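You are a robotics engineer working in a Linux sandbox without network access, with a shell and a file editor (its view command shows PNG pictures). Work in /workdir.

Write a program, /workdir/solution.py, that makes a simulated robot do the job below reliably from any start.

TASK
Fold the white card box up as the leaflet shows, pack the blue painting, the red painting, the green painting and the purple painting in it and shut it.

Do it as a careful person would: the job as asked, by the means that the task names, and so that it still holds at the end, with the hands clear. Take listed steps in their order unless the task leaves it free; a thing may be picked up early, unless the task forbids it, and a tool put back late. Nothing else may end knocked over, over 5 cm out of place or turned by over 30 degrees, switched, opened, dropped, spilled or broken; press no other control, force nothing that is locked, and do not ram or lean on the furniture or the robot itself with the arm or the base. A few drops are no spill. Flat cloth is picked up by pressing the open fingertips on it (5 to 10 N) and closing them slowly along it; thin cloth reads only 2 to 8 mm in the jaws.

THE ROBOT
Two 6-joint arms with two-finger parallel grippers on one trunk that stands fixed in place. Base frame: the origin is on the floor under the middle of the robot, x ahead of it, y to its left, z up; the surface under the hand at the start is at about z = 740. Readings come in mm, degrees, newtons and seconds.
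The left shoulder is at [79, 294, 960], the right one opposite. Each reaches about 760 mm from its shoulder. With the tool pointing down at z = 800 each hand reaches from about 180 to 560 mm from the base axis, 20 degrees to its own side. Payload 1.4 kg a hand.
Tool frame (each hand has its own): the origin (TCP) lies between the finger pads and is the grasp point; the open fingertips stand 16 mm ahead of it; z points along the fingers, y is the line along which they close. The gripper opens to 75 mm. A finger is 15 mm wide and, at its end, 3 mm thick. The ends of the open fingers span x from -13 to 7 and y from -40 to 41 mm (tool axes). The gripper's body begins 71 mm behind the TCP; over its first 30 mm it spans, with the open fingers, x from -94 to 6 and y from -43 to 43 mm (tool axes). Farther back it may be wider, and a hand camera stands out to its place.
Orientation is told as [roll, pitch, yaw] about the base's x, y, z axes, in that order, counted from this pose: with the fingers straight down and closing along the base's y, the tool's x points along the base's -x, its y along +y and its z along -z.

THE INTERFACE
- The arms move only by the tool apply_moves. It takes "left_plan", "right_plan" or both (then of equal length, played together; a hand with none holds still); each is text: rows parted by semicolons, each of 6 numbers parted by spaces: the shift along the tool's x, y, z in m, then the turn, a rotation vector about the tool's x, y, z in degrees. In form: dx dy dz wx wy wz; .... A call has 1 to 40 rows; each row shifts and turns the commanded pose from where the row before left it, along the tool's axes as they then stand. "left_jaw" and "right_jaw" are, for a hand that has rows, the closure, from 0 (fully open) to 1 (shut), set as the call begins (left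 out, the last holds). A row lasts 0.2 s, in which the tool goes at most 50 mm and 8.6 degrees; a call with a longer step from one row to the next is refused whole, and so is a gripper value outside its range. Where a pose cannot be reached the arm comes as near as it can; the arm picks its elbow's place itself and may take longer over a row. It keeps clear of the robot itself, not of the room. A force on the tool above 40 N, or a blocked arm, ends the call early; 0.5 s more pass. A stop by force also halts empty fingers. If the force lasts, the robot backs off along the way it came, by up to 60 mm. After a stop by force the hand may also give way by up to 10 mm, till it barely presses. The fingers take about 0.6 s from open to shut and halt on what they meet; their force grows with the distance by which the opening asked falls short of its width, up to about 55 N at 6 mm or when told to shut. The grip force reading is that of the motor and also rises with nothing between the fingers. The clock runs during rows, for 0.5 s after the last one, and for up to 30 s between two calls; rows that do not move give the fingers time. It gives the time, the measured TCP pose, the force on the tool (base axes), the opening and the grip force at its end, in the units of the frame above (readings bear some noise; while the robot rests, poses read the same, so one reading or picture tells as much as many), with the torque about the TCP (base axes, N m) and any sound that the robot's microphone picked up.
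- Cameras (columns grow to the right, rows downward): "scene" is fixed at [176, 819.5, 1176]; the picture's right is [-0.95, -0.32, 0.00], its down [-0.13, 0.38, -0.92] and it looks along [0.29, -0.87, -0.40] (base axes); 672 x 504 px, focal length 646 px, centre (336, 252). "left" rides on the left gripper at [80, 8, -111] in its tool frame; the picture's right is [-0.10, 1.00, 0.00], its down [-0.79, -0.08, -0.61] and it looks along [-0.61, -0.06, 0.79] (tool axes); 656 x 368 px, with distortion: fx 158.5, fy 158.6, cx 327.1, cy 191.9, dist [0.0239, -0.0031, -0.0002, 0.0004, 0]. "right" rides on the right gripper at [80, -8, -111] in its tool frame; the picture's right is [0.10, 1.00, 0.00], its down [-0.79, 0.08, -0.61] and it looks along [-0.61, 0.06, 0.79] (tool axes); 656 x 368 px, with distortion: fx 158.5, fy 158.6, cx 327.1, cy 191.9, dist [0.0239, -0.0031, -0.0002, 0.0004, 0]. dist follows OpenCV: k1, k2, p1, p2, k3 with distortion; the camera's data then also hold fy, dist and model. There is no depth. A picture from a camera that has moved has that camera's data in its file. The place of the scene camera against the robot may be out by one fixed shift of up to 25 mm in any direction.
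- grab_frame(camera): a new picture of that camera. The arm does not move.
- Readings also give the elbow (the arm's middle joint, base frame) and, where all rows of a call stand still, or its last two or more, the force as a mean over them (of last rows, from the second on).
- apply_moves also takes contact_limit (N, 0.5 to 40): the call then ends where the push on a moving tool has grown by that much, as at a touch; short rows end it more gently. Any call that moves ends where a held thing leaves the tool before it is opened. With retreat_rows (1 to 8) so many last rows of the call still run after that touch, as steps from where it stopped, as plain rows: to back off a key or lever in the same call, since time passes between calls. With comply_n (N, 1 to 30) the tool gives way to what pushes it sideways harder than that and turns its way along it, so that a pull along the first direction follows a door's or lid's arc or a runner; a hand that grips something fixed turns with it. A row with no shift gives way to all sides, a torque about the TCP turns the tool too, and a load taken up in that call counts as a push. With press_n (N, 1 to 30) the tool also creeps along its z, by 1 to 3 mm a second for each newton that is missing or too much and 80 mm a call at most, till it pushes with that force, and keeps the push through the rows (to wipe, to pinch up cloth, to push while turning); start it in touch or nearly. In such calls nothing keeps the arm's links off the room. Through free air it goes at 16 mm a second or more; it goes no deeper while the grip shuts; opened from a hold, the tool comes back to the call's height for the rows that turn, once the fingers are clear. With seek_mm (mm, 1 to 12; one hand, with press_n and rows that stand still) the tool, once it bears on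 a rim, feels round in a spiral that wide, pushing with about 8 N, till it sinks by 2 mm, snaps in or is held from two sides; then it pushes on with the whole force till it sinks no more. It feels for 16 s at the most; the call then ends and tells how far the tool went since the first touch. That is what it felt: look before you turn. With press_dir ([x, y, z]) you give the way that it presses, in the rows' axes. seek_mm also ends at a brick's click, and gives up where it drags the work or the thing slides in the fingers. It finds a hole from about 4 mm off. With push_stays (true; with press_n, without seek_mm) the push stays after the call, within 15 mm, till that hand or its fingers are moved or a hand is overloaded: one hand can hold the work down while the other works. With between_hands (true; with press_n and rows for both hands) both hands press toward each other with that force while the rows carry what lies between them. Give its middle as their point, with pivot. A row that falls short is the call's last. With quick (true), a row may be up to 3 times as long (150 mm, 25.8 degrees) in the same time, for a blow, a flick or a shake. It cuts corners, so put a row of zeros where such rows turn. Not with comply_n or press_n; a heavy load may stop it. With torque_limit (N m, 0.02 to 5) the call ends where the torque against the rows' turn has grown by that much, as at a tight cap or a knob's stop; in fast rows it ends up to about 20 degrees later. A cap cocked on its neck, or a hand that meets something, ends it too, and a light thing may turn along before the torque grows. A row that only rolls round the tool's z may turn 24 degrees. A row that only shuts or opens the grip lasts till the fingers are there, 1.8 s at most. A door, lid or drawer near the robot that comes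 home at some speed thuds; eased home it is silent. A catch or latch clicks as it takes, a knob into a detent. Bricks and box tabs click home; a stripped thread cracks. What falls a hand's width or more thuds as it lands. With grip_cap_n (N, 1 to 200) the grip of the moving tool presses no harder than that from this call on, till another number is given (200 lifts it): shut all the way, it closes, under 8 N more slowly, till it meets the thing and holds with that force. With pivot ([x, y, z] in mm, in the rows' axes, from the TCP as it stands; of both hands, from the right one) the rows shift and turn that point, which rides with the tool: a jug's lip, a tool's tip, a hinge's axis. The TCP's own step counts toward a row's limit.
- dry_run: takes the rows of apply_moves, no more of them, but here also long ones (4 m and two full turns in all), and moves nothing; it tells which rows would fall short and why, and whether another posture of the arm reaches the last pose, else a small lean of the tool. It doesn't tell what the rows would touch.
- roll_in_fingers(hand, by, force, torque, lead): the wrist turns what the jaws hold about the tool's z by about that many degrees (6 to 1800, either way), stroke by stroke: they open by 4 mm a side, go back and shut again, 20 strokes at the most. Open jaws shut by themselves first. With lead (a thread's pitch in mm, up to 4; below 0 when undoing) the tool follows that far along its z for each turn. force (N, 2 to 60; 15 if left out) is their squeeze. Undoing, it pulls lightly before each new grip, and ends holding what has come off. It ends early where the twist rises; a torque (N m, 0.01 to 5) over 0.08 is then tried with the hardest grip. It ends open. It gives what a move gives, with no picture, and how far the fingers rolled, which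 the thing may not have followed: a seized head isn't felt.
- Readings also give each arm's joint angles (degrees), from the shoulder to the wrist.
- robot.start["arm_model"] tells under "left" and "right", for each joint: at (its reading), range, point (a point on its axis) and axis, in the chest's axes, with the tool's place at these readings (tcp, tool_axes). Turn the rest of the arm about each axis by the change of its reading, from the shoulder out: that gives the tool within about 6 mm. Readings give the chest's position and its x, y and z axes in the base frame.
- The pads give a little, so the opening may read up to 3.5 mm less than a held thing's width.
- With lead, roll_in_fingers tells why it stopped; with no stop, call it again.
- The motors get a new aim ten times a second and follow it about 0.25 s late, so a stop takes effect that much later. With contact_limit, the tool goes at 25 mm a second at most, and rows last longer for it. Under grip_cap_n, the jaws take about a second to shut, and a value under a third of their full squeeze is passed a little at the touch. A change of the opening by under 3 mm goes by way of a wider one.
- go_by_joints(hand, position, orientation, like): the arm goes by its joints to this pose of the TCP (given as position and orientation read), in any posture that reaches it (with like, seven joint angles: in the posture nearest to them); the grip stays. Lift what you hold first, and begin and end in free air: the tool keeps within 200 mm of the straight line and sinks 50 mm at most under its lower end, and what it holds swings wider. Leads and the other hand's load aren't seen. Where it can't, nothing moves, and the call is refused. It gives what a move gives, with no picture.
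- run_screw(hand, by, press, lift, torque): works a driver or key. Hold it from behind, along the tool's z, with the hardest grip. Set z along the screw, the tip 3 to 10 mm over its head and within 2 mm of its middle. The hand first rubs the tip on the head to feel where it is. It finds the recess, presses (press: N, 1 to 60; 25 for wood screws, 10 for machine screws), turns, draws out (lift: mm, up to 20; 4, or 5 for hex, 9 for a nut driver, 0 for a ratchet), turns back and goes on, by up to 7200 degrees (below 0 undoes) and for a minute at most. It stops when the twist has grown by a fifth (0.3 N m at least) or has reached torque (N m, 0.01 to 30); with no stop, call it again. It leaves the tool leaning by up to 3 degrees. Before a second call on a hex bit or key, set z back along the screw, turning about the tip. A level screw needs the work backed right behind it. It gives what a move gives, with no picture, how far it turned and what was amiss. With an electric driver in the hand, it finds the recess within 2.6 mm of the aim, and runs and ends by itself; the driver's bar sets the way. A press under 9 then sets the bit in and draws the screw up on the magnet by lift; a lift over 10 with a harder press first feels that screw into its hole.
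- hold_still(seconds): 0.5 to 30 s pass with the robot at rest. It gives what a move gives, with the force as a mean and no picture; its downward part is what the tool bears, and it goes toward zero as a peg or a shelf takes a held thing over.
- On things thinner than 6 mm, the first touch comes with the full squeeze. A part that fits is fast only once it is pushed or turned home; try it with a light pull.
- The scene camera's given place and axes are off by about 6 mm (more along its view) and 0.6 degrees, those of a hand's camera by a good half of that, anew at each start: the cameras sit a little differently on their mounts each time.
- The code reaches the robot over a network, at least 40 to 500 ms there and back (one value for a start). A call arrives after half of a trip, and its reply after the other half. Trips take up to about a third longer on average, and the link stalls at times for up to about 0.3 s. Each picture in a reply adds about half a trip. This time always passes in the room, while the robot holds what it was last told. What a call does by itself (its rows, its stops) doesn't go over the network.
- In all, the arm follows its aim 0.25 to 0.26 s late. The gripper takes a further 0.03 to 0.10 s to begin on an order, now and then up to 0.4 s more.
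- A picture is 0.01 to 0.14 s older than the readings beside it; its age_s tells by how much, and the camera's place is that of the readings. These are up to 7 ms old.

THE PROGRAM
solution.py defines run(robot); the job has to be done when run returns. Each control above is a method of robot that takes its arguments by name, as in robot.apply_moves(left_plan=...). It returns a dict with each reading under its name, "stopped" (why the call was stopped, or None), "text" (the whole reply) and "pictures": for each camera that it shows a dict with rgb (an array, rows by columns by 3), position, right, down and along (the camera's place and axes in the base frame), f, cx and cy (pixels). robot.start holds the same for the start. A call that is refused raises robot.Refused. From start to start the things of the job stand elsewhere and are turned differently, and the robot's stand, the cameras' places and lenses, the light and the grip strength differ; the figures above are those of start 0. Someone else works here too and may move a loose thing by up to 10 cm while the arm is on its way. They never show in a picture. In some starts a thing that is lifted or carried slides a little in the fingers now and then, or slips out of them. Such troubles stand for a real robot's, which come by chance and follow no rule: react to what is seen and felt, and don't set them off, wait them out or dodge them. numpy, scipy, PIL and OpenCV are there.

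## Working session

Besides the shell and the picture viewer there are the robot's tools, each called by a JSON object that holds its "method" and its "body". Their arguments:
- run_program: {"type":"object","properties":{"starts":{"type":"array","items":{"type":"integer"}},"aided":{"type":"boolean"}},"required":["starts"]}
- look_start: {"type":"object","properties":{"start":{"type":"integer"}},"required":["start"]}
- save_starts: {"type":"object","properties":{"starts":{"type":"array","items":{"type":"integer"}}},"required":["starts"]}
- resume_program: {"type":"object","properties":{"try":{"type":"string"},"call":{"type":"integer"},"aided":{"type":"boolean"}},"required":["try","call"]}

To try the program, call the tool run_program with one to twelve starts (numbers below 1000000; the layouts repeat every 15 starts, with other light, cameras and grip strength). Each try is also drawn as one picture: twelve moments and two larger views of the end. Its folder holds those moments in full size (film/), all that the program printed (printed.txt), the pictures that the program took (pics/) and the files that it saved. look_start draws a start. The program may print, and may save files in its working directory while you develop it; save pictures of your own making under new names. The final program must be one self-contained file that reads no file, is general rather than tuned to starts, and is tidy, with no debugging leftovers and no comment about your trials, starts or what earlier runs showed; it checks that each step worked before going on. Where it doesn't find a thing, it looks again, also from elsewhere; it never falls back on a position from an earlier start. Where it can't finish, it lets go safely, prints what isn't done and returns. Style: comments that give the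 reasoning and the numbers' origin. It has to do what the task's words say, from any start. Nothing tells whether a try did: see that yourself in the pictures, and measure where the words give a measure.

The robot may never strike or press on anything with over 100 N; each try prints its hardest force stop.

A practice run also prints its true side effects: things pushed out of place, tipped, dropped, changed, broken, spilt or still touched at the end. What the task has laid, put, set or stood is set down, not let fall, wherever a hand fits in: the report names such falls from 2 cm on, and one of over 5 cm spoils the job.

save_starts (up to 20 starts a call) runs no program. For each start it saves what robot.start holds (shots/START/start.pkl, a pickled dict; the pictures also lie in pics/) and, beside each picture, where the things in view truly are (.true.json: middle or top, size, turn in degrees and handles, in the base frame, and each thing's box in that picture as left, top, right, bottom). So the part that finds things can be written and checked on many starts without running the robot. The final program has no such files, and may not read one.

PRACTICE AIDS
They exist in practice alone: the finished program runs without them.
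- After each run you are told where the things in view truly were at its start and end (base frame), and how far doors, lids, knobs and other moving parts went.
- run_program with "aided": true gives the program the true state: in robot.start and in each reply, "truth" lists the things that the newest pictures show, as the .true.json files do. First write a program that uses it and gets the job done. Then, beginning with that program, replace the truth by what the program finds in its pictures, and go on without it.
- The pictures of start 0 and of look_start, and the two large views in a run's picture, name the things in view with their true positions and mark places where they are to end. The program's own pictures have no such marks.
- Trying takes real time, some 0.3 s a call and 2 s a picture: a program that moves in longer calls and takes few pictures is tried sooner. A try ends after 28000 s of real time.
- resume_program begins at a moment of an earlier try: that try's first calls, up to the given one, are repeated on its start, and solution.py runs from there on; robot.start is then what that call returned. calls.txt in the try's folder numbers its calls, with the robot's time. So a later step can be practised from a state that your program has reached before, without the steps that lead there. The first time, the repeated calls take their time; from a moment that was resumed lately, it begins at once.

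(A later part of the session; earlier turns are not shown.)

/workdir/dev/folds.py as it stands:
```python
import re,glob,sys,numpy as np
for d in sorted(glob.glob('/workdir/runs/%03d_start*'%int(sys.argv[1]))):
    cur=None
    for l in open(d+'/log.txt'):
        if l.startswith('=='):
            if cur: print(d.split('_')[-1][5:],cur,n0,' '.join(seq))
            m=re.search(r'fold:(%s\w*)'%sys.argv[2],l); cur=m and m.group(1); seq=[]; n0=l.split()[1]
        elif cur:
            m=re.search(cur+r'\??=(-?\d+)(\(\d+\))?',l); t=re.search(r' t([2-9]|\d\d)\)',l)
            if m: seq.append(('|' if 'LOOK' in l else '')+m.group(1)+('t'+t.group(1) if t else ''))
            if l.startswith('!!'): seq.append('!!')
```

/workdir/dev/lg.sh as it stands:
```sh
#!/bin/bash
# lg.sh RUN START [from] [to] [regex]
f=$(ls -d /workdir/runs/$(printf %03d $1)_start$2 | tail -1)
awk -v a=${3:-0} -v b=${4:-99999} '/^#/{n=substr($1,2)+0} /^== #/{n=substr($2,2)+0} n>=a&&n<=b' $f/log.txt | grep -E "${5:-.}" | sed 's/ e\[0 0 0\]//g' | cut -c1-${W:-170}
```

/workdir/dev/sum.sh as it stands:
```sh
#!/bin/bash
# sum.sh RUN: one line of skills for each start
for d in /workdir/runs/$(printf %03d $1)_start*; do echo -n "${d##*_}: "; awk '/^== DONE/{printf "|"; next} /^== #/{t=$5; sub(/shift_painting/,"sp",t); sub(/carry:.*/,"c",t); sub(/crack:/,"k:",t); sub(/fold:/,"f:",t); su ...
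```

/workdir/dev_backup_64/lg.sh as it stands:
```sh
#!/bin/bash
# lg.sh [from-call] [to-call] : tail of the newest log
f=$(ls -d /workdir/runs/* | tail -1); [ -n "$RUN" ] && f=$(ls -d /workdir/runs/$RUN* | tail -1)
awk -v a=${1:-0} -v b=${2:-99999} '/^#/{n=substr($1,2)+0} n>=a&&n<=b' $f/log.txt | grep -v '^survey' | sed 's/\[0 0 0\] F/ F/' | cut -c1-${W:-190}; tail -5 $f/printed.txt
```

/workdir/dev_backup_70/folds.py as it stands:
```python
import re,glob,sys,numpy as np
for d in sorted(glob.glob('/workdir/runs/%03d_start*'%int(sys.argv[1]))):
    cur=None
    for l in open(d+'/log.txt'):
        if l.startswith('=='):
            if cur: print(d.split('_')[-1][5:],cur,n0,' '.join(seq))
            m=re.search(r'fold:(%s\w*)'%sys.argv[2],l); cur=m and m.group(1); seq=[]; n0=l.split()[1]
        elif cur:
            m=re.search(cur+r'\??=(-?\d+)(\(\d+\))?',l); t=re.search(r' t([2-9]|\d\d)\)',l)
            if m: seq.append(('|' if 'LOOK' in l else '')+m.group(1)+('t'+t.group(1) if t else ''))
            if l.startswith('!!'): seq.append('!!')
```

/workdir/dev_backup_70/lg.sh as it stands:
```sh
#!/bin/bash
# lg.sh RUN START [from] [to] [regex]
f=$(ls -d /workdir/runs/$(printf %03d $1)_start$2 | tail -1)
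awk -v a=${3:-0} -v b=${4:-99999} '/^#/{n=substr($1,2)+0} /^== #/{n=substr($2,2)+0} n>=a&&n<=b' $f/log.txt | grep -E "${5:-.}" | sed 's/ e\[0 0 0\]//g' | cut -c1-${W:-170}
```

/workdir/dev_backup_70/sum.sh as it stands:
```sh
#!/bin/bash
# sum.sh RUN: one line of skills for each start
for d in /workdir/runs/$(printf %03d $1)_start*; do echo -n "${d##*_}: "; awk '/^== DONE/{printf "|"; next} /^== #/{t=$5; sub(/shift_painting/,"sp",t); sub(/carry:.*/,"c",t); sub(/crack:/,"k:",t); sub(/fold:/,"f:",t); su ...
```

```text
truly, parts that move: white card box left front ear turns from 90 (shut) to 0 (open) degrees: -0 at the start, -21.7 to 162.8 on the way, 89.5 at the end; white card box left side turns from 90 (shut) to 0 (open) degrees: 0 at the start, -0.1 to 144.2 on the way, 88.5 at the end; white card box right front ear turns from 90 (shut) to 0 (open) degrees: -0 at the start, -31.8 to 162.8 on the way, 89.5 at the end; white card box right side turns from 90 (shut) to 0 (open) degrees: 0 at the start, 0 to 148 on the way, 88.5 at the end; white card box left back ear turns from 90 (shut) to 0 (open) degrees: 0 at the start, -21.6 to 166.9 on the way, 89.5 at the end; white card box front wall turns from 90 (shut) to 0 (open) degrees: -0 at the start, -2.4 to 91 on the way, 89.4 at the end; white card box wall top turns from 90 (shut) to 0 (open) degrees: -0 at the start, -0.4 to 98.8 on the way, 80 at the end; white card box right back ear turns from 90 (shut) to 0 (open) degrees: 0 at the start, -31.8 to 165.2 on the way, 90 at the end
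Trying again, as the card slipped off the fingertip.

start 18: the program ran to its end; ended at 1420 s after 755 calls; force stops 0; side effects: none; picture: runs/071_start18/film.png
truly, at the start (base frame, mm): white card box middle [447.0, 105.0, 741.0], turned -101.0 degrees; blue painting middle [394.0, 340.0, 748.0], turned -95.0 degrees; white card box inside top [449.0, 105.0, 743.0], turned -101.0 degrees; red painting middle [424.0, -153.0, 748.0], turned 87.0 degrees; green painting middle [486.0, 383.0, 748.0], turned 168.0 degrees; purple painting middle [565.0, -125.0, 748.0], turned -82.0 degrees; yellow divider middle [373.0, -475.0, 785.0], turned -90.0 degrees; red divider middle [415.0, -475.0, 785.0], turned -90.0 degrees; white card box left front ear middle [377.0, 233.0, 741.0], turned to -0.0 degrees (shut 90.0, open 0.0); blue divider middle [455.0, -475.0, 785.0], turned -90.0 degrees; white card box inner wall middle [309.0, 131.0, 741.0], turned to 0.0 degrees (shut 90.0, open 0.0); white card box wall top middle [333.0, 127.0, 741.0], turned to -0.0 degrees (shut 90.0, open 0.0); white card box front wall middle [358.0, 122.0, 741.0], turned to -0.0 degrees (shut 90.0, open 0.0); red divider middle [497.0, -475.0, 785.0], turned -90.0 degrees; divider rack middle [456.0, -475.0, 751.0], turned -90.0 degrees; white card box left side middle [468.0, 216.0, 741.0], turned to 0.0 degrees (shut 90.0, open 0.0)
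truly, at the end (base frame, mm): white card box middle [396.0, -41.0, 741.0], turned -1.0 degrees; white card box inside top [396.0, -40.0, 743.0], turned -1.0 degrees; yellow divider middle [373.0, -475.0, 785.0], turned -90.0 degrees; red divider middle [415.0, -475.0, 785.0], turned -90.0 degrees; blue divider middle [455.0, -475.0, 785.0], turned -90.0 degrees; divider rack middle [456.0, -475.0, 751.0], turned -90.0 degrees; red divider middle [497.0, -475.0, 785.0], turned -90.0 degrees; yellow divider middle [539.0, -475.0, 785.0], turned -90.0 degrees; white card box left front ear middle [330.0, -106.0, 763.0], turned to 89.5 degrees (shut 90.0, open 0.0); white card box wall top middle [394.0, -107.0, 785.0], turned to 80.4 degrees (shut 90.0, open 0.0); white card box front wall middle [394.0, -111.0, 763.0], turned to 89.4 degrees (shut 90.0, open 0.0); white card box inner wall middle [394.0, -104.0, 765.0], turned to 98.5 degrees (shut 90.0, open 0.0); gold roller middle [376.0, 679.0, 761.0], turned 37.0 degrees; white card box left side middle [304.0, -39.0, 763.0], turned to 89.5 degrees (shut 90.0, open 0.0); white card box left lid wing middle [311.0, -35.0, 766.0], turned to 96.6 degrees (shut 90.0, open 0.0); silver roller middle [441.0, 690.0, 761.0], turned 8.0 degrees
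truly, parts that move: white card box left front ear turns from 90 (shut) to 0 (open) degrees: -0 at the start, -39.8 to 162.9 on the way, 89.5 at the end; white card box inner wall turns from 90 (shut) to 0 (open) degrees: 0 at the start, -0.6 to 111.6 on the way, 98.5 at the end; white card box wall top turns from 90 (shut) to 0 (open) degrees: -0 at the start, -1.1 to 98.3 on the way, 80.4 at the end; white card box front wall turns from 90 (shut) to 0 (open) degrees: -0 at the start, -4 to 90.9 on the way, 89.4 at the end; white card box left side turns from 90 (shut) to 0 (open) degrees: 0 at the start, 0 to 150 on the way, 89.5 at the end; white card box back wall turns from 90 (shut) to 0 (open) degrees: -0 at the start, -2.8 to 90.6 on the way, 87.6 at the end; white card box right side turns from 90 (shut) to 0 (open) degrees: 0 at the start, 0 to 149.9 on the way, 88.4 at the end; white card box left back ear turns from 90 (shut) to 0 (open) degrees: 0 at the start, -39.7 to 166.9 on the way, 89.4 at the end
Trying again, as the card slipped off the fingertip.
The box is folded, packed and shut.

start 19: the program ran to its end; ended at 1742 s after 882 calls; force stops 0; side effects: none; picture: runs/071_start19/film.png
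truly, at the start (base frame, mm): white card box middle [458.0, 53.0, 741.0], turned -105.0 degrees; blue painting middle [628.0, 266.0, 748.0], turned 165.0 degrees; white card box inside top [459.0, 53.0, 743.0], turned -105.0 degrees; red painting middle [329.0, -209.0, 748.0], turned -53.0 degrees; green painting middle [352.0, 265.0, 748.0], turned 101.0 degrees; purple painting middle [478.0, -201.0, 748.0], turned 9.0 degrees; yellow divider middle [373.0, -525.0, 785.0], turned -90.0 degrees; red divider middle [415.0, -525.0, 785.0], turned -90.0 degrees; blue divider middle [455.0, -525.0, 785.0], turned -90.0 degrees; white card box left front ear middle [397.0, 186.0, 741.0], turned to -0.0 degrees (shut 90.0, open 0.0); red divider middle [497.0, -525.0, 785.0], turned -90.0 degrees; divider rack middle [456.0, -525.0, 751.0], turned -90.0 degrees; yellow divider middle [539.0, -525.0, 785.0], turned -90.0 degrees; white card box left side middle [487.0, 163.0, 741.0], turned to 0.0 degrees (shut 90.0, open 0.0); white card box inner wall middle [322.0, 89.0, 741.0], turned to 0.0 degrees (shut 90.0, open 0.0); white card box wall top middle [346.0, 83.0, 741.0], turned to -0.0 degrees (shut 90.0, open 0.0)
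truly, at the end (base frame, mm): white card box middle [416.0, -43.0, 741.0], turned -4.0 degrees; blue painting middle [379.0, -40.0, 751.0], turned -92.0 degrees; white card box inside top [416.0, -42.0, 743.0], turned -4.0 degrees; red painting middle [451.0, -45.0, 751.0], turned 86.0 degrees; green painting middle [378.0, -40.0, 767.0], turned -93.0 degrees; purple painting middle [451.0, -44.0, 767.0], turned 86.0 degrees; white card box lid flap middle [424.0, 70.0, 913.0], turned to 51.7 degrees (shut 90.0, open 0.0); white card box lid middle [424.0, 67.0, 837.0], turned to 28.3 degrees (shut 90.0, open 0.0); white card box left lid wing middle [337.0, 58.0, 843.0], turned to 94.4 degrees (shut 90.0, open 0.0); white card box right lid wing middle [507.0, 46.0, 843.0], turned to 97.3 degrees (shut 90.0, open 0.0); white card box wall top middle [412.0, -109.0, 785.0], turned to 79.9 degrees (shut 90.0, open 0.0); white card box inner wall middle [412.0, -105.0, 765.0], turned to 99.0 degrees (shut 90.0, open 0.0); white card box front wall middle [411.0, -113.0, 763.0], turned to 89.4 degrees (shut 90.0, open 0.0); white card box left front ear middle [347.0, -105.0, 764.0], turned to 89.6 degrees (shut 90.0, open 0.0); white card box back wall middle [422.0, 40.0, 758.0], turned to 49.4 degrees (shut 90.0, open 0.0); white card box left back ear middle [353.0, 27.0, 764.0], turned to 89.8 degrees (shut 90.0, open 0.0)
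truly, parts that move: white card box left front ear turns from 90 (shut) to 0 (open) degrees: -0 at the start, -36.9 to 163.1 on the way, 89.6 at the end; white card box left side turns from 90 (shut) to 0 (open) degrees: 0 at the start, 0 to 149.3 on the way, 88.5 at the end; white card box inner wall turns from 90 (shut) to 0 (open) degrees: 0 at the start, 0 to 110.4 on the way, 99 at the end; white card box wall top turns from 90 (shut) to 0 (open) degrees: -0 at the start, -0.3 to 86.7 on the way, 79.9 at the end; white card box front wall turns from 90 (shut) to 0 (open) degrees: -0 at the start, -2.8 to 91.2 on the way, 89.4 at the end; white card box back wall turns from 90 (shut) to 0 (open) degrees: -0 at the start, -1.7 to 90.6 on the way, 49.4 at the end; white card box right side turns from 90 (shut) to 0 (open) degrees: 0 at the start, 0 to 145.1 on the way, 88.5 at the end; white card box right front ear turns from 90 (shut) to 0 (open) degrees: -0 at the start, -24.4 to 162.4 on the way, 89.8 at the end
Trying again, as the card slipped off the fingertip.
Trying again, as the inner wall does not go down.
Trying again, as the inner wall does not go down.
Trying again, as the lid does not come down.
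Trying again, as the lid does not come down.
Trying again, as the lid does not come down.

start 21: the program ran to its end; ended at 1440 s after 686 calls; force stops 0; side effects: none; picture: runs/071_start21/film.png
truly, at the start (base frame, mm): white card box middle [467.0, -80.0, 741.0], turned -57.0 degrees; blue painting middle [434.0, 198.0, 748.0], turned 174.0 degrees; white card box inside top [468.0, -79.0, 743.0], turned -57.0 degrees; red painting middle [338.0, -288.0, 748.0], turned 157.0 degrees; green painting middle [305.0, 204.0, 748.0], turned -74.0 degrees; purple painting middle [558.0, -308.0, 748.0], turned 132.0 degrees; gold roller middle [376.0, 479.0, 761.0], turned 37.0 degrees; silver roller middle [441.0, 490.0, 761.0], turned 8.0 degrees; roller rest middle [446.0, 490.0, 746.0], turned -90.0 degrees; hand wheel middle [514.0, 490.0, 769.0], turned 180.0 degrees; yellow divider middle [373.0, -675.0, 785.0], turned -90.0 degrees; red divider middle [415.0, -675.0, 785.0], turned -90.0 degrees; blue divider middle [455.0, -675.0, 785.0], turned -90.0 degrees; divider rack middle [456.0, -675.0, 751.0], turned -90.0 degrees; red divider middle [497.0, -675.0, 785.0], turned -90.0 degrees; yellow divider middle [539.0, -675.0, 785.0], turned -90.0 degrees
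truly, at the end (base frame, mm): white card box middle [413.0, 3.0, 741.0], turned -90.0 degrees; blue painting middle [414.0, 38.0, 751.0], turned -179.0 degrees; white card box inside top [415.0, 3.0, 743.0], turned -90.0 degrees; red painting middle [309.0, -354.0, 748.0], turned 179.0 degrees; green painting middle [327.0, 367.0, 748.0], turned 0.0 degrees; purple painting middle [417.0, -352.0, 748.0], turned -179.0 degrees; gold roller middle [376.0, 479.0, 761.0], turned 37.0 degrees; silver roller middle [441.0, 490.0, 761.0], turned 8.0 degrees; roller rest middle [446.0, 490.0, 746.0], turned -90.0 degrees; hand wheel middle [514.0, 490.0, 769.0], turned 180.0 degrees; white card box right side middle [413.0, -89.0, 763.0], turned to 88.5 degrees (shut 90.0, open 0.0); yellow divider middle [373.0, -675.0, 785.0], turned -90.0 degrees; red divider middle [415.0, -675.0, 785.0], turned -90.0 degrees; white card box left side middle [412.0, 95.0, 763.0], turned to 88.5 degrees (shut 90.0, open 0.0); white card box right back ear middle [479.0, -64.0, 764.0], turned to 90.7 degrees (shut 90.0, open 0.0); white card box right lid wing middle [528.0, -81.0, 836.0], turned to 98.3 degrees (shut 90.0, open 0.0)
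truly, parts that move: white card box right front ear turns from 90 (shut) to 0 (open) degrees: -0 at the start, -26.9 to 162.8 on the way, 89.5 at the end; white card box inner wall turns from 90 (shut) to 0 (open) degrees: 0 at the start, -0.2 to 110.7 on the way, 99.3 at the end; white card box wall top turns from 90 (shut) to 0 (open) degrees: -0 at the start, -0.4 to 98.8 on the way, 79.6 at the end; white card box front wall turns from 90 (shut) to 0 (open) degrees: -0 at the start, -2.9 to 91 on the way, 89.4 at the end; white card box right side turns from 90 (shut) to 0 (open) degrees: 0 at the start, 0 to 146.2 on the way, 88.5 at the end; white card box left front ear turns from 90 (shut) to 0 (open) degrees: -0 at the start, -30.3 to 163.2 on the way, 89.6 at the end; white card box left back ear turns from 90 (shut) to 0 (open) degrees: 0 at the start, -30.3 to 166.5 on the way, 89.6 at the end; white card box left side turns from 90 (shut) to 0 (open) degrees: 0 at the start, 0 to 147.5 on the way, 88.5 at the end
Trying again, as the card slipped off the fingertip.
Trying again, as a place is out of reach.
Trying again, as a place is out of reach.
Trying again, as a place is out of reach.
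Trying again, as a place is out of reach.
Trying again, as a place is out of reach.
Trying again, as a place is out of reach.

start 22: the program ran to its end; ended at 398 s after 219 calls; force stops 0; side effects: none; picture: runs/071_start22/film.png
truly, at the start (base frame, mm): white card box middle [393.0, 11.0, 741.0], turned -110.0 degrees; blue painting middle [491.0, 309.0, 748.0], turned -37.0 degrees; white card box inside top [395.0, 11.0, 743.0], turned -110.0 degrees; red painting middle [422.0, -237.0, 748.0], turned 59.0 degrees; green painting middle [634.0, 142.0, 748.0], turned -37.0 degrees; purple painting middle [321.0, -185.0, 748.0], turned 87.0 degrees; white card box right side middle [355.0, -95.0, 741.0], turned to 0.0 degrees (shut 90.0, open 0.0); white card box right back ear middle [439.0, -126.0, 741.0], turned to 0.0 degrees (shut 90.0, open 0.0); white card box right front ear middle [268.0, -63.0, 741.0], turned to -0.0 degrees (shut 90.0, open 0.0); white card box inner wall middle [262.0, 60.0, 741.0], turned to -0.0 degrees (shut 90.0, open 0.0); white card box wall top middle [285.0, 51.0, 741.0], turned to -0.0 degrees (shut 90.0, open 0.0); white card box front wall middle [308.0, 43.0, 741.0], turned to -0.0 degrees (shut 90.0, open 0.0); white card box right lid wing middle [526.0, -147.0, 741.0], turned to 0.0 degrees (shut 90.0, open 0.0); white card box left front ear middle [345.0, 149.0, 741.0], turned to -0.0 degrees (shut 90.0, open 0.0); white card box back wall middle [479.0, -20.0, 741.0], turned to -0.0 degrees (shut 90.0, open 0.0); white card box left side middle [432.0, 118.0, 741.0], turned to 0.0 degrees (shut 90.0, open 0.0)
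truly, at the end (base frame, mm): white card box middle [393.0, 11.0, 741.0], turned -110.0 degrees; blue painting middle [335.0, 360.0, 748.0], turned 0.0 degrees; white card box inside top [395.0, 11.0, 743.0], turned -110.0 degrees; red painting middle [339.0, -359.0, 748.0], turned 0.0 degrees; green painting middle [444.0, 361.0, 748.0], turned 1.0 degrees; purple painting middle [447.0, -360.0, 748.0], turned 0.0 degrees; white card box right side middle [359.0, -84.0, 761.0], turned to 63.8 degrees (shut 90.0, open 0.0); white card box left side middle [432.0, 117.0, 745.0], turned to 8.0 degrees (shut 90.0, open 0.0); white card box right front ear middle [271.0, -56.0, 759.0], turned to -8.3 degrees (shut 90.0, open 0.0); white card box right back ear middle [443.0, -117.0, 759.0], turned to -8.4 degrees (shut 90.0, open 0.0); white card box left back ear middle [516.0, 87.0, 745.0], turned to 0.4 degrees (shut 90.0, open 0.0); white card box back wall middle [479.0, -20.0, 742.0], turned to 0.0 degrees (shut 90.0, open 0.0); white card box front wall middle [308.0, 42.0, 742.0], turned to 0.4 degrees (shut 90.0, open 0.0); white card box left front ear middle [344.0, 149.0, 745.0], turned to 0.1 degrees (shut 90.0, open 0.0); white card box wall top middle [284.0, 50.0, 742.0], turned to -0.0 degrees (shut 90.0, open 0.0); white card box inner wall middle [261.0, 59.0, 742.0], turned to -0.0 degrees (shut 90.0, open 0.0)
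truly, parts that move: white card box right side turns from 90 (shut) to 0 (open) degrees: 0 at the start, -0.1 to 144.4 on the way, 63.8 at the end; white card box right back ear turns from 90 (shut) to 0 (open) degrees: 0 at the start, -21.8 to 0.3 on the way, -8.4 at the end; white card box right front ear turns from 90 (shut) to 0 (open) degrees: -0 at the start, -21.9 to 0.2 on the way, -8.3 at the end; white card box inner wall turns from 90 (shut) to 0 (open) degrees: -0 at the start, -0 to -0 on the way, -0 at the end; white card box wall top turns from 90 (shut) to 0 (open) degrees: -0 at the start, -0 to -0 on the way, -0 at the end; white card box front wall turns from 90 (shut) to 0 (open) degrees: -0 at the start, -0 to 1.6 on the way, 0.4 at the end; white card box right lid wing turns from 90 (shut) to 0 (open) degrees: 0 at the start, 0 to 1.5 on the way, 1.4 at the end; white card box left front ear turns from 90 (shut) to 0 (open) degrees: -0 at the start, -0.3 to 0.1 on the way, 0.1 at the end
Trying again, as the red painting is not in the fingers.
Trying again, as the card slipped off the fingertip.

start 23: the program ran to its end; ended at 1065 s after 562 calls; force stops 0; side effects: none; picture: runs/071_start23/film.png
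truly, at the start (base frame, mm): white card box middle [465.0, 70.0, 741.0], turned -79.0 degrees; blue painting middle [616.0, 289.0, 748.0], turned 116.0 degrees; white card box inside top [467.0, 70.0, 743.0], turned -79.0 degrees; red painting middle [475.0, -248.0, 748.0], turned 107.0 degrees; green painting middle [414.0, 404.0, 748.0], turned 158.0 degrees; purple painting middle [424.0, -136.0, 748.0], turned -13.0 degrees; white card box right front ear middle [396.0, -59.0, 741.0], turned to -0.0 degrees (shut 90.0, open 0.0); white card box left front ear middle [352.0, 162.0, 741.0], turned to -0.0 degrees (shut 90.0, open 0.0); white card box left side middle [443.0, 181.0, 741.0], turned to 0.0 degrees (shut 90.0, open 0.0); white card box inner wall middle [328.0, 42.0, 741.0], turned to 0.0 degrees (shut 90.0, open 0.0); white card box wall top middle [352.0, 47.0, 741.0], turned to -0.0 degrees (shut 90.0, open 0.0); white card box front wall middle [376.0, 52.0, 741.0], turned to -0.0 degrees (shut 90.0, open 0.0); white card box right side middle [487.0, -41.0, 741.0], turned to 0.0 degrees (shut 90.0, open 0.0); white card box left back ear middle [532.0, 198.0, 741.0], turned to 0.0 degrees (shut 90.0, open 0.0); white card box back wall middle [554.0, 87.0, 741.0], turned to -0.0 degrees (shut 90.0, open 0.0); white card box right back ear middle [575.0, -24.0, 741.0], turned to 0.0 degrees (shut 90.0, open 0.0)
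truly, at the end (base frame, mm): white card box middle [391.0, -42.0, 742.0], turned 6.0 degrees; blue painting middle [316.0, 357.0, 748.0], turned 0.0 degrees; white card box inside top [391.0, -40.0, 743.0], turned 6.0 degrees; red painting middle [333.0, -361.0, 748.0], turned 179.0 degrees; green painting middle [414.0, 404.0, 748.0], turned 158.0 degrees; purple painting middle [444.0, -361.0, 748.0], turned -1.0 degrees; white card box left back ear middle [316.0, 16.0, 765.0], turned to 90.2 degrees (shut 90.0, open 0.0); white card box inner wall middle [400.0, -123.0, 800.0], turned to 17.5 degrees (shut 90.0, open 0.0); white card box back wall middle [382.0, 48.0, 742.0], turned to -0.0 degrees (shut 90.0, open 0.0); white card box wall top middle [401.0, -136.0, 779.0], turned to 54.3 degrees (shut 90.0, open 0.0); white card box left front ear middle [333.0, -117.0, 765.0], turned to 85.1 degrees (shut 90.0, open 0.0); white card box left side middle [299.0, -52.0, 763.0], turned to 86.0 degrees (shut 90.0, open 0.0); white card box left lid wing middle [271.0, 125.0, 742.0], turned to 1.0 degrees (shut 90.0, open 0.0); white card box lid middle [373.0, 133.0, 741.0], turned to 0.0 degrees (shut 90.0, open 0.0); white card box front wall middle [400.0, -124.0, 759.0], turned to 52.5 degrees (shut 90.0, open 0.0); white card box right back ear middle [454.0, 31.0, 765.0], turned to 88.6 degrees (shut 90.0, open 0.0)
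truly, parts that move: white card box right front ear turns from 90 (shut) to 0 (open) degrees: -0 at the start, -30.7 to 163.1 on the way, 85 at the end; white card box left front ear turns from 90 (shut) to 0 (open) degrees: -0 at the start, -41.9 to 163.3 on the way, 85.1 at the end; white card box left side turns from 90 (shut) to 0 (open) degrees: 0 at the start, 0 to 150.6 on the way, 86 at the end; white card box inner wall turns from 90 (shut) to 0 (open) degrees: 0 at the start, 0 to 42.5 on the way, 17.5 at the end; white card box wall top turns from 90 (shut) to 0 (open) degrees: -0 at the start, -0.3 to 98.8 on the way, 54.3 at the end; white card box front wall turns from 90 (shut) to 0 (open) degrees: -0 at the start, -5.2 to 91 on the way, 52.5 at the end; white card box right side turns from 90 (shut) to 0 (open) degrees: 0 at the start, 0 to 147.9 on the way, 84.4 at the end; white card box left back ear turns from 90 (shut) to 0 (open) degrees: 0 at the start, -41.8 to 166.5 on the way, 90.2 at the end
Trying again, as the card slipped off the fingertip.
Trying again, as stopped in row 5 (right hand): the held thing left the tool; the commanded pose is now the measured one.
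Trying again, as the inner wall does not go down.
Trying again, as the inner wall does not go down.

start 24: the program ran to its end; ended at 324 s after 234 calls; force stops 0; side effects: none; picture: runs/071_start24/film.png
truly, at the start (base frame, mm): white card box middle [470.0, -21.0, 741.0], turned -124.0 degrees; blue painting middle [395.0, 325.0, 748.0], turned -26.0 degrees; white card box inside top [471.0, -22.0, 743.0], turned -124.0 degrees; red painting middle [350.0, -296.0, 748.0], turned -84.0 degrees; green painting middle [451.0, 218.0, 748.0], turned 0.0 degrees; purple painting middle [579.0, -347.0, 748.0], turned -142.0 degrees; white card box right side middle [406.0, -114.0, 741.0], turned to 0.0 degrees (shut 90.0, open 0.0); white card box inner wall middle [354.0, 58.0, 741.0], turned to 0.0 degrees (shut 90.0, open 0.0); white card box right front ear middle [330.0, -62.0, 741.0], turned to -0.0 degrees (shut 90.0, open 0.0); white card box wall top middle [374.0, 44.0, 741.0], turned to -0.0 degrees (shut 90.0, open 0.0); white card box right back ear middle [481.0, -165.0, 741.0], turned to 0.0 degrees (shut 90.0, open 0.0); white card box front wall middle [395.0, 30.0, 741.0], turned to -0.0 degrees (shut 90.0, open 0.0); white card box left front ear middle [457.0, 125.0, 741.0], turned to -0.0 degrees (shut 90.0, open 0.0); white card box right lid wing middle [559.0, -207.0, 741.0], turned to 0.0 degrees (shut 90.0, open 0.0); white card box back wall middle [545.0, -72.0, 741.0], turned to -0.0 degrees (shut 90.0, open 0.0); white card box left side middle [534.0, 73.0, 741.0], turned to 0.0 degrees (shut 90.0, open 0.0)
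truly, at the end (base frame, mm): white card box middle [470.0, -21.0, 741.0], turned -124.0 degrees; blue painting middle [327.0, 363.0, 748.0], turned 0.0 degrees; white card box inside top [471.0, -22.0, 743.0], turned -124.0 degrees; red painting middle [325.0, -357.0, 748.0], turned 1.0 degrees; green painting middle [451.0, 218.0, 748.0], turned 0.0 degrees; purple painting middle [579.0, -347.0, 748.0], turned -142.0 degrees; white card box right side middle [406.0, -114.0, 741.0], turned to 0.0 degrees (shut 90.0, open 0.0); white card box right front ear middle [330.0, -62.0, 741.0], turned to -0.0 degrees (shut 90.0, open 0.0); white card box inner wall middle [354.0, 58.0, 741.0], turned to 0.0 degrees (shut 90.0, open 0.0); white card box left front ear middle [457.0, 125.0, 741.0], turned to -0.0 degrees (shut 90.0, open 0.0); white card box wall top middle [374.0, 44.0, 741.0], turned to -0.0 degrees (shut 90.0, open 0.0); white card box right back ear middle [481.0, -165.0, 741.0], turned to 0.0 degrees (shut 90.0, open 0.0); white card box front wall middle [395.0, 30.0, 741.0], turned to -0.0 degrees (shut 90.0, open 0.0); white card box right lid wing middle [559.0, -207.0, 741.0], turned to 0.0 degrees (shut 90.0, open 0.0); white card box left side middle [534.0, 73.0, 741.0], turned to 0.0 degrees (shut 90.0, open 0.0); white card box back wall middle [545.0, -72.0, 741.0], turned to -0.0 degrees (shut 90.0, open 0.0)
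truly, parts that move: white card box right side turns from 90 (shut) to 0 (open) degrees: 0 at the start, 0 to 0 on the way, 0 at the end; white card box inner wall turns from 90 (shut) to 0 (open) degrees: 0 at the start, 0 to 0 on the way, 0 at the end; white card box right front ear turns from 90 (shut) to 0 (open) degrees: -0 at the start, -0 to -0 on the way, -0 at the end; white card box wall top turns from 90 (shut) to 0 (open) degrees: -0 at the start, -0 to -0 on the way, -0 at the end; white card box right back ear turns from 90 (shut) to 0 (open) degrees: 0 at the start, 0 to 0 on the way, 0 at the end; white card box front wall turns from 90 (shut) to 0 (open) degrees: -0 at the start, -0 to -0 on the way, -0 at the end; white card box left front ear turns from 90 (shut) to 0 (open) degrees: -0 at the start, -0 to -0 on the way, -0 at the end; white card box right lid wing turns from 90 (shut) to 0 (open) degrees: 0 at the start, 0 to 0 on the way, 0 at the end
Trying again, as the red painting is not where it was.
Trying again, as the red painting is not to be seen.
Trying again, as the red painting is not to be seen.
Trying again, as the red painting is not to be seen.
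Trying again, as the red painting is not to be seen.
Trying again, as the red painting is not to be seen.
Trying again, as the red painting is not to be seen.
Trying again, as the red painting is not to be seen.

start 26: the program ran to its end; ended at 1124 s after 626 calls; force stops 0; side effects: none; picture: runs/071_start26/film.png
truly, at the start (base frame, mm): white card box middle [419.0, 59.0, 741.0], turned -93.0 degrees; blue painting middle [480.0, 423.0, 748.0], turned 13.0 degrees; white card box inside top [421.0, 59.0, 743.0], turned -93.0 degrees; red painting middle [381.0, -156.0, 748.0], turned -24.0 degrees; green painting middle [660.0, 245.0, 748.0], turned 160.0 degrees; purple painting middle [558.0, -181.0, 748.0], turned 65.0 degrees; white card box right front ear middle [321.0, -49.0, 741.0], turned to -0.0 degrees (shut 90.0, open 0.0); white card box right side middle [414.0, -54.0, 741.0], turned to 0.0 degrees (shut 90.0, open 0.0); white card box left front ear middle [332.0, 176.0, 741.0], turned to -0.0 degrees (shut 90.0, open 0.0); white card box front wall middle [329.0, 63.0, 741.0], turned to -0.0 degrees (shut 90.0, open 0.0); white card box wall top middle [304.0, 64.0, 741.0], turned to -0.0 degrees (shut 90.0, open 0.0); white card box inner wall middle [279.0, 66.0, 741.0], turned to 0.0 degrees (shut 90.0, open 0.0); white card box left side middle [424.0, 172.0, 741.0], turned to 0.0 degrees (shut 90.0, open 0.0); white card box right back ear middle [504.0, -58.0, 741.0], turned to 0.0 degrees (shut 90.0, open 0.0); white card box left back ear middle [514.0, 168.0, 741.0], turned to 0.0 degrees (shut 90.0, open 0.0); white card box back wall middle [510.0, 55.0, 741.0], turned to -0.0 degrees (shut 90.0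, open 0.0)
truly, at the end (base frame, mm): white card box middle [314.0, -6.0, 742.0], turned -90.0 degrees; blue painting middle [480.0, 423.0, 748.0], turned 13.0 degrees; white card box inside top [316.0, -6.0, 743.0], turned -90.0 degrees; red painting middle [431.0, -358.0, 748.0], turned 0.0 degrees; green painting middle [320.0, 361.0, 748.0], turned 180.0 degrees; purple painting middle [323.0, -357.0, 748.0], turned 0.0 degrees; white card box right lid wing middle [494.0, -90.0, 757.0], turned to 96.7 degrees (shut 90.0, open 0.0); white card box left lid wing middle [493.0, 94.0, 752.0], turned to 42.7 degrees (shut 90.0, open 0.0); white card box lid middle [491.0, -5.0, 741.0], turned to 0.1 degrees (shut 90.0, open 0.0); white card box lid flap middle [572.0, -5.0, 742.0], turned to 0.4 degrees (shut 90.0, open 0.0); white card box right back ear middle [381.0, -73.0, 763.0], turned to 88.5 degrees (shut 90.0, open 0.0); white card box back wall middle [405.0, -5.0, 742.0], turned to -0.1 degrees (shut 90.0, open 0.0); white card box left back ear middle [380.0, 62.0, 763.0], turned to 88.7 degrees (shut 90.0, open 0.0); white card box right side middle [315.0, -98.0, 763.0], turned to 89.1 degrees (shut 90.0, open 0.0); white card box left side middle [314.0, 86.0, 763.0], turned to 89.1 degrees (shut 90.0, open 0.0); white card box wall top middle [248.0, -6.0, 785.0], turned to 90.0 degrees (shut 90.0, open 0.0)
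truly, parts that move: white card box right front ear turns from 90 (shut) to 0 (open) degrees: -0 at the start, -28 to 163.8 on the way, 89.5 at the end; white card box right side turns from 90 (shut) to 0 (open) degrees: 0 at the start, 0 to 147 on the way, 89.1 at the end; white card box left front ear turns from 90 (shut) to 0 (open) degrees: -0 at the start, -30.7 to 162.8 on the way, 89.5 at the end; white card box front wall turns from 90 (shut) to 0 (open) degrees: -0 at the start, -3.8 to 91 on the way, 89.3 at the end; white card box wall top turns from 90 (shut) to 0 (open) degrees: -0 at the start, -0.4 to 98.8 on the way, 90 at the end; white card box inner wall turns from 90 (shut) to 0 (open) degrees: 0 at the start, 0 to 111.6 on the way, 88.9 at the end; white card box left side turns from 90 (shut) to 0 (open) degrees: 0 at the start, 0 to 147.7 on the way, 89.1 at the end; white card box right back ear turns from 90 (shut) to 0 (open) degrees: 0 at the start, -28 to 166.3 on the way, 88.5 at the end
Trying again, as a place is out of reach.
Trying again, as a place is out of reach.
Trying again, as the card slipped off the fingertip.

start 27: the program ran to its end; ended at 1273 s after 674 calls; force stops 0; side effects: none; picture: runs/071_start27/film.png
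truly, at the start (base frame, mm): white card box middle [409.0, -47.0, 741.0], turned -87.0 degrees; blue painting middle [384.0, 156.0, 748.0], turned -102.0 degrees; white card box inside top [411.0, -47.0, 743.0], turned -87.0 degrees; red painting middle [397.0, -256.0, 748.0], turned -43.0 degrees; green painting middle [569.0, 176.0, 748.0], turned 149.0 degrees; purple painting middle [515.0, -259.0, 748.0], turned -26.0 degrees; gold roller middle [376.0, 529.0, 761.0], turned 37.0 degrees; white card box right front ear middle [322.0, -165.0, 741.0], turned to -0.0 degrees (shut 90.0, open 0.0); silver roller middle [441.0, 540.0, 761.0], turned 8.0 degrees; white card box right side middle [415.0, -160.0, 741.0], turned to 0.0 degrees (shut 90.0, open 0.0); roller rest middle [446.0, 540.0, 746.0], turned -90.0 degrees; hand wheel middle [514.0, 540.0, 769.0], turned 180.0 degrees; white card box front wall middle [318.0, -52.0, 741.0], turned to -0.0 degrees (shut 90.0, open 0.0); white card box wall top middle [293.0, -53.0, 741.0], turned to -0.0 degrees (shut 90.0, open 0.0); white card box inner wall middle [269.0, -54.0, 741.0], turned to 0.0 degrees (shut 90.0, open 0.0); white card box right back ear middle [505.0, -155.0, 741.0], turned to 0.0 degrees (shut 90.0, open 0.0)
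truly, at the end (base frame, mm): white card box inside top [416.0, -38.0, 743.0], turned -1.0 degrees; gold roller middle [376.0, 529.0, 761.0], turned 37.0 degrees; silver roller middle [441.0, 540.0, 761.0], turned 8.0 degrees; roller rest middle [446.0, 540.0, 746.0], turned -90.0 degrees; yellow divider middle [373.0, -625.0, 785.0], turned -90.0 degrees; red divider middle [415.0, -625.0, 785.0], turned -90.0 degrees; hand wheel middle [514.0, 540.0, 769.0], turned 180.0 degrees; blue divider middle [455.0, -625.0, 785.0], turned -90.0 degrees; white card box left front ear middle [350.0, -105.0, 763.0], turned to 89.5 degrees (shut 90.0, open 0.0); white card box wall top middle [415.0, -106.0, 785.0], turned to 80.3 degrees (shut 90.0, open 0.0); divider rack middle [456.0, -625.0, 751.0], turned -90.0 degrees; white card box front wall middle [415.0, -109.0, 763.0], turned to 89.4 degrees (shut 90.0, open 0.0); red divider middle [497.0, -625.0, 785.0], turned -90.0 degrees; white card box inner wall middle [415.0, -102.0, 765.0], turned to 98.6 degrees (shut 90.0, open 0.0); yellow divider middle [539.0, -625.0, 785.0], turned -90.0 degrees; white card box left side middle [324.0, -39.0, 763.0], turned to 89.6 degrees (shut 90.0, open 0.0)
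truly, parts that move: white card box right front ear turns from 90 (shut) to 0 (open) degrees: -0 at the start, -28.5 to 162.7 on the way, 89.5 at the end; white card box right side turns from 90 (shut) to 0 (open) degrees: 0 at the start, -0.1 to 147.1 on the way, 88.4 at the end; white card box front wall turns from 90 (shut) to 0 (open) degrees: -0 at the start, -2.2 to 90.9 on the way, 89.4 at the end; white card box wall top turns from 90 (shut) to 0 (open) degrees: -0 at the start, -0.4 to 98.8 on the way, 80.3 at the end; white card box inner wall turns from 90 (shut) to 0 (open) degrees: 0 at the start, 0 to 110.6 on the way, 98.6 at the end; white card box right back ear turns from 90 (shut) to 0 (open) degrees: 0 at the start, -28.5 to 165.6 on the way, 89.5 at the end; white card box left side turns from 90 (shut) to 0 (open) degrees: 0 at the start, -0.1 to 145.2 on the way, 89.6 at the end; white card box back wall turns from 90 (shut) to 0 (open) degrees: -0 at the start, -1.7 to 90.6 on the way, 87.3 at the end
Trying again, as the card slipped off the fingertip.
The box is folded, packed and shut.

start 28: the program ran to its end; ended at 1116 s after 517 calls; force stops 0; side effects: none; picture: runs/071_start28/film.png
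truly, at the start (base frame, mm): white card box middle [405.0, -11.0, 741.0], turned -105.0 degrees; blue painting middle [413.0, 195.0, 748.0], turned -118.0 degrees; white card box inside top [407.0, -11.0, 743.0], turned -105.0 degrees; red painting middle [397.0, -276.0, 748.0], turned 41.0 degrees; green painting middle [638.0, 208.0, 748.0], turned 61.0 degrees; purple painting middle [588.0, -276.0, 748.0], turned 140.0 degrees; yellow divider middle [323.0, -625.0, 785.0], turned -90.0 degrees; white card box left front ear middle [345.0, 122.0, 741.0], turned to -0.0 degrees (shut 90.0, open 0.0); red divider middle [365.0, -625.0, 785.0], turned -90.0 degrees; white card box inner wall middle [270.0, 25.0, 741.0], turned to 0.0 degrees (shut 90.0, open 0.0); white card box wall top middle [294.0, 19.0, 741.0], turned to -0.0 degrees (shut 90.0, open 0.0); white card box front wall middle [318.0, 12.0, 741.0], turned to -0.0 degrees (shut 90.0, open 0.0); blue divider middle [405.0, -625.0, 785.0], turned -90.0 degrees; white card box left side middle [435.0, 98.0, 741.0], turned to 0.0 degrees (shut 90.0, open 0.0); red divider middle [447.0, -625.0, 785.0], turned -90.0 degrees; divider rack middle [406.0, -625.0, 751.0], turned -90.0 degrees
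truly, at the end (base frame, mm): white card box middle [381.0, -52.0, 742.0], turned 4.0 degrees; blue painting middle [444.0, 357.0, 748.0], turned 178.0 degrees; white card box inside top [381.0, -51.0, 743.0], turned 4.0 degrees; red painting middle [325.0, -362.0, 748.0], turned -2.0 degrees; green painting middle [336.0, 357.0, 748.0], turned 179.0 degrees; purple painting middle [435.0, -363.0, 748.0], turned 179.0 degrees; white card box right side middle [474.0, -45.0, 763.0], turned to 84.0 degrees (shut 90.0, open 0.0); white card box right front ear middle [453.0, -115.0, 766.0], turned to 85.4 degrees (shut 90.0, open 0.0); white card box right back ear middle [445.0, 19.0, 765.0], turned to 89.1 degrees (shut 90.0, open 0.0); white card box inner wall middle [387.0, -132.0, 799.0], turned to 19.1 degrees (shut 90.0, open 0.0); white card box wall top middle [388.0, -146.0, 779.0], turned to 55.9 degrees (shut 90.0, open 0.0); white card box front wall middle [387.0, -134.0, 759.0], turned to 52.3 degrees (shut 90.0, open 0.0); white card box back wall middle [374.0, 38.0, 742.0], turned to -0.0 degrees (shut 90.0, open 0.0); white card box left front ear middle [319.0, -125.0, 766.0], turned to 86.2 degrees (shut 90.0, open 0.0); white card box left back ear middle [307.0, 8.0, 765.0], turned to 89.6 degrees (shut 90.0, open 0.0); white card box left side middle [287.0, -59.0, 763.0], turned to 84.0 degrees (shut 90.0, open 0.0)
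truly, parts that move: white card box left front ear turns from 90 (shut) to 0 (open) degrees: -0 at the start, -26.5 to 163.4 on the way, 86.2 at the end; white card box inner wall turns from 90 (shut) to 0 (open) degrees: 0 at the start, -0.2 to 40.1 on the way, 19.1 at the end; white card box wall top turns from 90 (shut) to 0 (open) degrees: -0 at the start, -0.4 to 98.8 on the way, 55.9 at the end; white card box front wall turns from 90 (shut) to 0 (open) degrees: -0 at the start, -5.4 to 91 on the way, 52.3 at the end; white card box left side turns from 90 (shut) to 0 (open) degrees: 0 at the start, 0 to 146 on the way, 84 at the end; white card box back wall turns from 90 (shut) to 0 (open) degrees: -0 at the start, -1.7 to 8.7 on the way, -0 at the end; white card box right side turns from 90 (shut) to 0 (open) degrees: 0 at the start, 0 to 150.3 on the way, 84 at the end; white card box left back ear turns from 90 (shut) to 0 (open) degrees: 0 at the start, -26.5 to 165.9 on the way, 89.6 at the end
Trying again, as the card slipped off the fingertip.
Trying again, as stopped in row 5 (right hand): the held thing left the tool; the commanded pose is now the measured one.
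Trying again, as the inner wall does not go down.
Trying again, as the inner wall does not go down.
```

```bash
cd /workdir/dev; ./sum.sh 71 | sed 's/sp:[a-z]* //g' | cut -c1-420; python3 folds.py 71 side | cut -c1-120 | head -24; python3 folds.py 71 wing | cut -c1-120 | head -30
```

```text
start15: calibrate ||k:sideR R#105 k:sideR k:sideL R#147 f:sideR f:sideL f:sideR f:sideR f:sideR HALT t376 cpu24
start16: calibrate ||k:sideR k:sideL f:sideR f:sideR f:sideL |c t:earR t:heelR c t:earL t:heelL |c heave:front c crease_roll roll_front |c c c k:wingR k:wingL f:wingR f:wingL |c heave:flap f:flap |raise_back |c R#547 R#574 R#575 R#576 R#577 R#578 R#579 R#580 HALT t1216 cpu80
start17: calibrate |MV |k:sideR R#109 k:sideR k:sideL f:sideR f:sideR f:sideL f:sideL |c t:earR t:heelR c t:earL t:heelL |c heave:front c crease_roll roll_front |c k:wingR k:wingL f:wingR f:wingL f:wingL f:wingL f:wingL HALT t936 cpu61
start18: calibrate ||drag:400,0,-90 k:sideR R#89 k:sideR k:sideL f:sideR f:sideR f:sideL f:sideL |c t:earR t:earR t:heelR t:heelR c t:earL t:earL t:heelL t:heelL |c heave:front c crease_roll roll_front |c c c k:wingR k:wingL f:wingR f:wingL |c heave:flap f:flap |raise_back |c |c shut |!! The box is folded, packed a t1420 cpu130
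start19: calibrate ||k:sideR R#110 k:sideR k:sideL f:sideR f:sideL f:sideL |c t:earR t:heelR c t:earL t:earL t:heelL |c heave:front c crease_roll roll_front R#384 c roll_front R#431 c roll_front |c k:wingR k:wingL f:wingR f:wingL f:wingL f:wingL |c heave:flap f:flap f:flap |raise_back |c MV MV |c shut R#834 shut R#853 shut R#872 shut HALT t1738 cpu157
start21: calibrate ||drag:400,0,-90 k:sideR R#118 k:sideR k:sideL f:sideR f:sideL |c t:earR t:heelR c t:earL t:earL t:heelL t:heelL |c heave:front c crease_roll roll_front |c c c k:wingR k:wingL f:wingR f:wingL |c heave:flap f:flap |raise_back |c R#619 R#631 R#643 R#655 R#667 R#679 HALT t1438 cpu105
start22: calibrate |R#59 |k:sideR R#120 k:sideR k:sideL f:sideR f:sideR f:sideR f:sideR HALT t396 cpu24
start23: calibrate ||drag:400,0,-90 k:sideR R#113 k:sideR k:sideL f:sideR f:sideR f:sideL f:sideL |c t:earR t:heelR c t:earL t:earL t:heelL t:heelL |c heave:front c crease_roll roll_front R#441 roll_front R#479 c roll_front R#542 roll_front HALT t1062 cpu114
start24: calibrate |R#66 R#90 R#114 R#138 R#162 R#186 R#210 R#234 HALT t323 cpu28
start26: calibrate |R#59 R#80 |k:sideR R#141 k:sideR k:sideL f:sideR f:sideR f:sideL f:sideL |c t:earR t:heelR c t:earL t:earL t:heelL t:heelL |c heave:front c crease_roll roll_front |c c c k:wingR k:wingL f:wingR f:wingL f:wingL f:wingL f:wingL HALT t1123 cpu76
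start27: calibrate ||k:sideR R#105 k:sideR k:sideL f:sideR f:sideR f:sideL f:sideL |c t:earR t:heelR c t:earL t:heelL |c heave:front c crease_roll roll_front |c k:wingR k:wingL f:wingR f:wingL |c heave:flap f:flap |raise_back |c |c shut |!! The box is folded, packed a t1273 cpu83
start28: calibrate ||k:sideR R#105 k:sideR k:sideL f:sideR f:sideR f:sideL f:sideL |c t:earR t:earR t:heelR t:heelR c t:earL t:heelL |c heave:front c crease_roll roll_front R#408 c roll_front R#457 roll_front R#495 c roll_front HALT t1115 cpu94
15 sideR #154 25 36 53t2 51 71 85 42 90 110 127 138 144 147 82 |81
15 sideL #179 7 25 40 56 70 81 48 40 80 100 120 135 140 76 |74
15 sideR #204 |79 82 61 65 |65
15 sideR #217 82 60 65 |65
16 sideR #129 40 51 68 82 41 83 104 128 139 145 81 |80
16 sideR #153 116 138 145 83 |82
16 sideL #167 27 26 56 63 72 81 42 40 77 96 118 135 142 146 82 |81
17 sideR #154 15 37 41 60 82 43 40 82 102 123 137 143 78 |77
17 sideR #178 112 135 144 148 84 |84
17 sideL #193 9 30 40 59 82 41 40 86 105 125 139 144 79 |78
17 sideL #217 114 137 144 82 |81
18 sideR #134 14 44 42 59 82 42 40 |38
18 sideR #157 32 26 34 63 57 72 42 40 85 106 116 133 138 142 144 146 148 150 86 |86
18 sideL #185 16 42 52 70 82 45 40 85 103 123 136 143 147 81 |80
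18 sideL #210 117 138 146 150 86 |86
19 sideR #155 24 49 45 66 84 42 41 88 107 118 133 138 141 142 144 145 84 |84
19 sideL #183 15 40 44 61 83 46 41 85 103 124 136 144 78 |78
19 sideL #207 122 139 144 149 85 |86
21 sideR #163 16 41 38 58 84 44 42 83 102 122 136 142 146 82 |82
21 sideL #188 11 35 52 63 70 83 42 86 104 123 136 143 148 83 |83
22 sideR #165 47 62 74 84 43 42 87 106 127 140 144 80 |79
22 sideR #190 67 64 |63
22 sideR #205 80 67 64 |63
23 sideR #158 16 39 58 82 43 40 86 108 129 139 144 78 |78
16 wingR #411 33 36 58 82 45 41 89 108 135 156 172 98 |98
16 wingL #436 10 40 56 78 40 38 81 98 119 139 160 172 98 |97
17 wingR #441 36 40 61 84 43 41 84 96 114 137 158 172 97 |97
17 wingL #467 8 30 51 71 84 44 41 |40
17 wingL #491 |41
17 wingL #506 |40
18 wingR #518 15 50 51 68 84 44 42 82 99 122 144 169 172 96 |96
18 wingL #543 14 56 69 85 47 42 92 108 128 148 172 97 |95
19 wingR #550 |13 42 52t3 62 81 43 39 88 106 125 148 172 98 |98
19 wingL #574 11 40 53 71 85 46 42 |41
19 wingL #597 |41
19 wingL #611 84 100 109 125 137 163 172 95 |94
21 wingR #468 21 54 62 79 40 39 84 98 119 139 161 172 98 |98
21 wingL #494 9 33 42 63 85 44 42 87 105 123 151 172 98 |98
26 wingR #541 39 60 84 44 41 85 102 121 145 172 97 |97
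26 wingL #566 7 34 57 67 82 42 40 |44
26 wingL #589 |39
26 wingL #604 35 45 55t3 66 80 44 42 43 |42
27 wingR #435 14 42 54 69 84 47 42 84 104 113 131 145 172 97 |97
27 wingL #461 13 40 57 72 85 46 42 91 108 120 140 158 172 97 |96
```

```bash
cd /workdir/dev; W=130 ./lg.sh 71 15 205 216 | sed 's/fold:side. //'; W=130 ./lg.sh 71 17 476 505 | sed 's/fold:wing. //' | grep -v " r\[" ; W=130 ./lg.sh 71 18 144 156 | sed 's/fold:side. //'
```

```text
#205 r[98 -1 77] e[0 -1 -2] F[-1 0 -1] w30 l[-48 1 67] e[2 1 2] F[-1 0 2] w0 
#207 LOOK 255 0.71 d0.9 1.4s move 2.0 err [-6.6 5.5] 0.3 sideR?=79(64) earR?=-2(-8) heelR?=2(-8)
#208 l[-47 -1 9] e[2 0 1] F[-1 -1 1] w0 
#209 l[-45 -1 2] e[4 -1 -2] F[0 2 19] w0 
#210 r[98 2 40] e[1 1 1] F[-1 0 0] w30 
#211 r[46 10 55] e[-27 8 16] F[1 -1 1] w30 sideR=82
#212 r[69 -2 8] e[21 -3 -19] F[1 -1 1] w30 sideR=61
#213 r[98 0 76] e[-2 1 0] F[-1 1 -1] w30 sideR=65
#214 l[-48 -1 21] e[2 0 -3] F[0 0 -1] w0 
#215 l[-48 -1 73] e[2 -1 -1] F[1 0 -2] w0 
#476 l[-100 192 21] e[4 2 5] F[-7 -1 -2] w31 wingL=30
#477 l[-98 192 18] e[-7 3 -2] F[-8 0 0] w31 
#478 l[-86 193 21] e[2 3 1] F[-8 0 2] w30 wingL=51
#479 l[-77 193 22] e[2 3 3] F[-6 -3 0] w30 wingL=71
#480 l[-72 195 19] e[2 5 2] F[-8 -6 0] w30 wingL=84
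#481 l[-89 190 14] e[-3 2 -6] F[0 2 0] w30 wingL=44
#482 l[-103 191 24] e[1 0 0] F[0 -4 0] w30 wingL=41
#483 l[-50 196 48] e[28 7 18] F[0 -2 0] w30 
#484 l[-65 185 6] e[-12 -5 -19] F[0 0 3] w30 
#485 l[-55 186 7] e[-9 -4 -4] F[-4 -3 7] w30 
#486 l[-52 188 7] e[-7 -2 -4] F[-3 3 17] w30 
#487 l[-88 191 68] e[-2 2 -1] F[0 1 -1] w30 
#491 LOOK 332 0.74 d0.8 1.3s move 1.4 err [-9.3 1.3] 0.3 wingL=40(41)
== #491 t880 cpu54 fold:wingL
 hold right [48 189 6] axis [-5. -0. -9.] x [9. -2. -5.] walls 8 hardest 18 room 37
#494 LOOK 311 0.71 d0.8 1.4s move 0.3 err [-9.2 1. ] 0.3
#497 l[-108 192 25] e[-1 3 4] F[-2 -3 1] w30 
#498 l[-52 197 51] e[30 8 22] F[0 -2 0] w30 
#499 l[-68 183 6] e[-13 -6 -19] F[-1 -3 3] w30 
#500 l[-50 189 7] e[-2 0 -3] F[-4 -3 4] w30 
#501 l[-48 190 7] e[-1 1 -4] F[-2 2 14] w30 
#502 l[-87 189 69] e[0 1 -1] F[0 -1 -1] w30 
#144 r[97 3 15] e[9 3 -6] F[5 0 1] w30 sideR=42
#145 r[87 2 20] e[0 3 1] F[6 -2 -1] w30 sideR=59
#146 r[79 2 18] e[-2 2 1] F[5 -2 0] w30 sideR=82
#147 r[99 -1 20] e[2 1 0] F[0 1 -1] w30 sideR=42
#148 r[116 2 32] e[0 1 3] F[0 0 -2] w30 sideR=40
#149 r[62 7 55] e[-23 7 16] F[1 -1 0] w30 
#150 r[68 -5 15] e[12 -5 -19] F[2 -2 0] w30 
#151 r[17 4 32] e[-32 4 7] F[2 -3 1] w30 
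#152 r[24 -4 12] e[-24 -4 -14] F[1 -1 2] w30 
#153 r[96 1 78] e[-1 2 1] F[-1 1 -1] w30 
#154 l[-49 5 25] e[0 6 -1] F[1 0 0] w0 
#155 l[-49 6 77] e[0 6 1] F[0 0 -1] w0 
```

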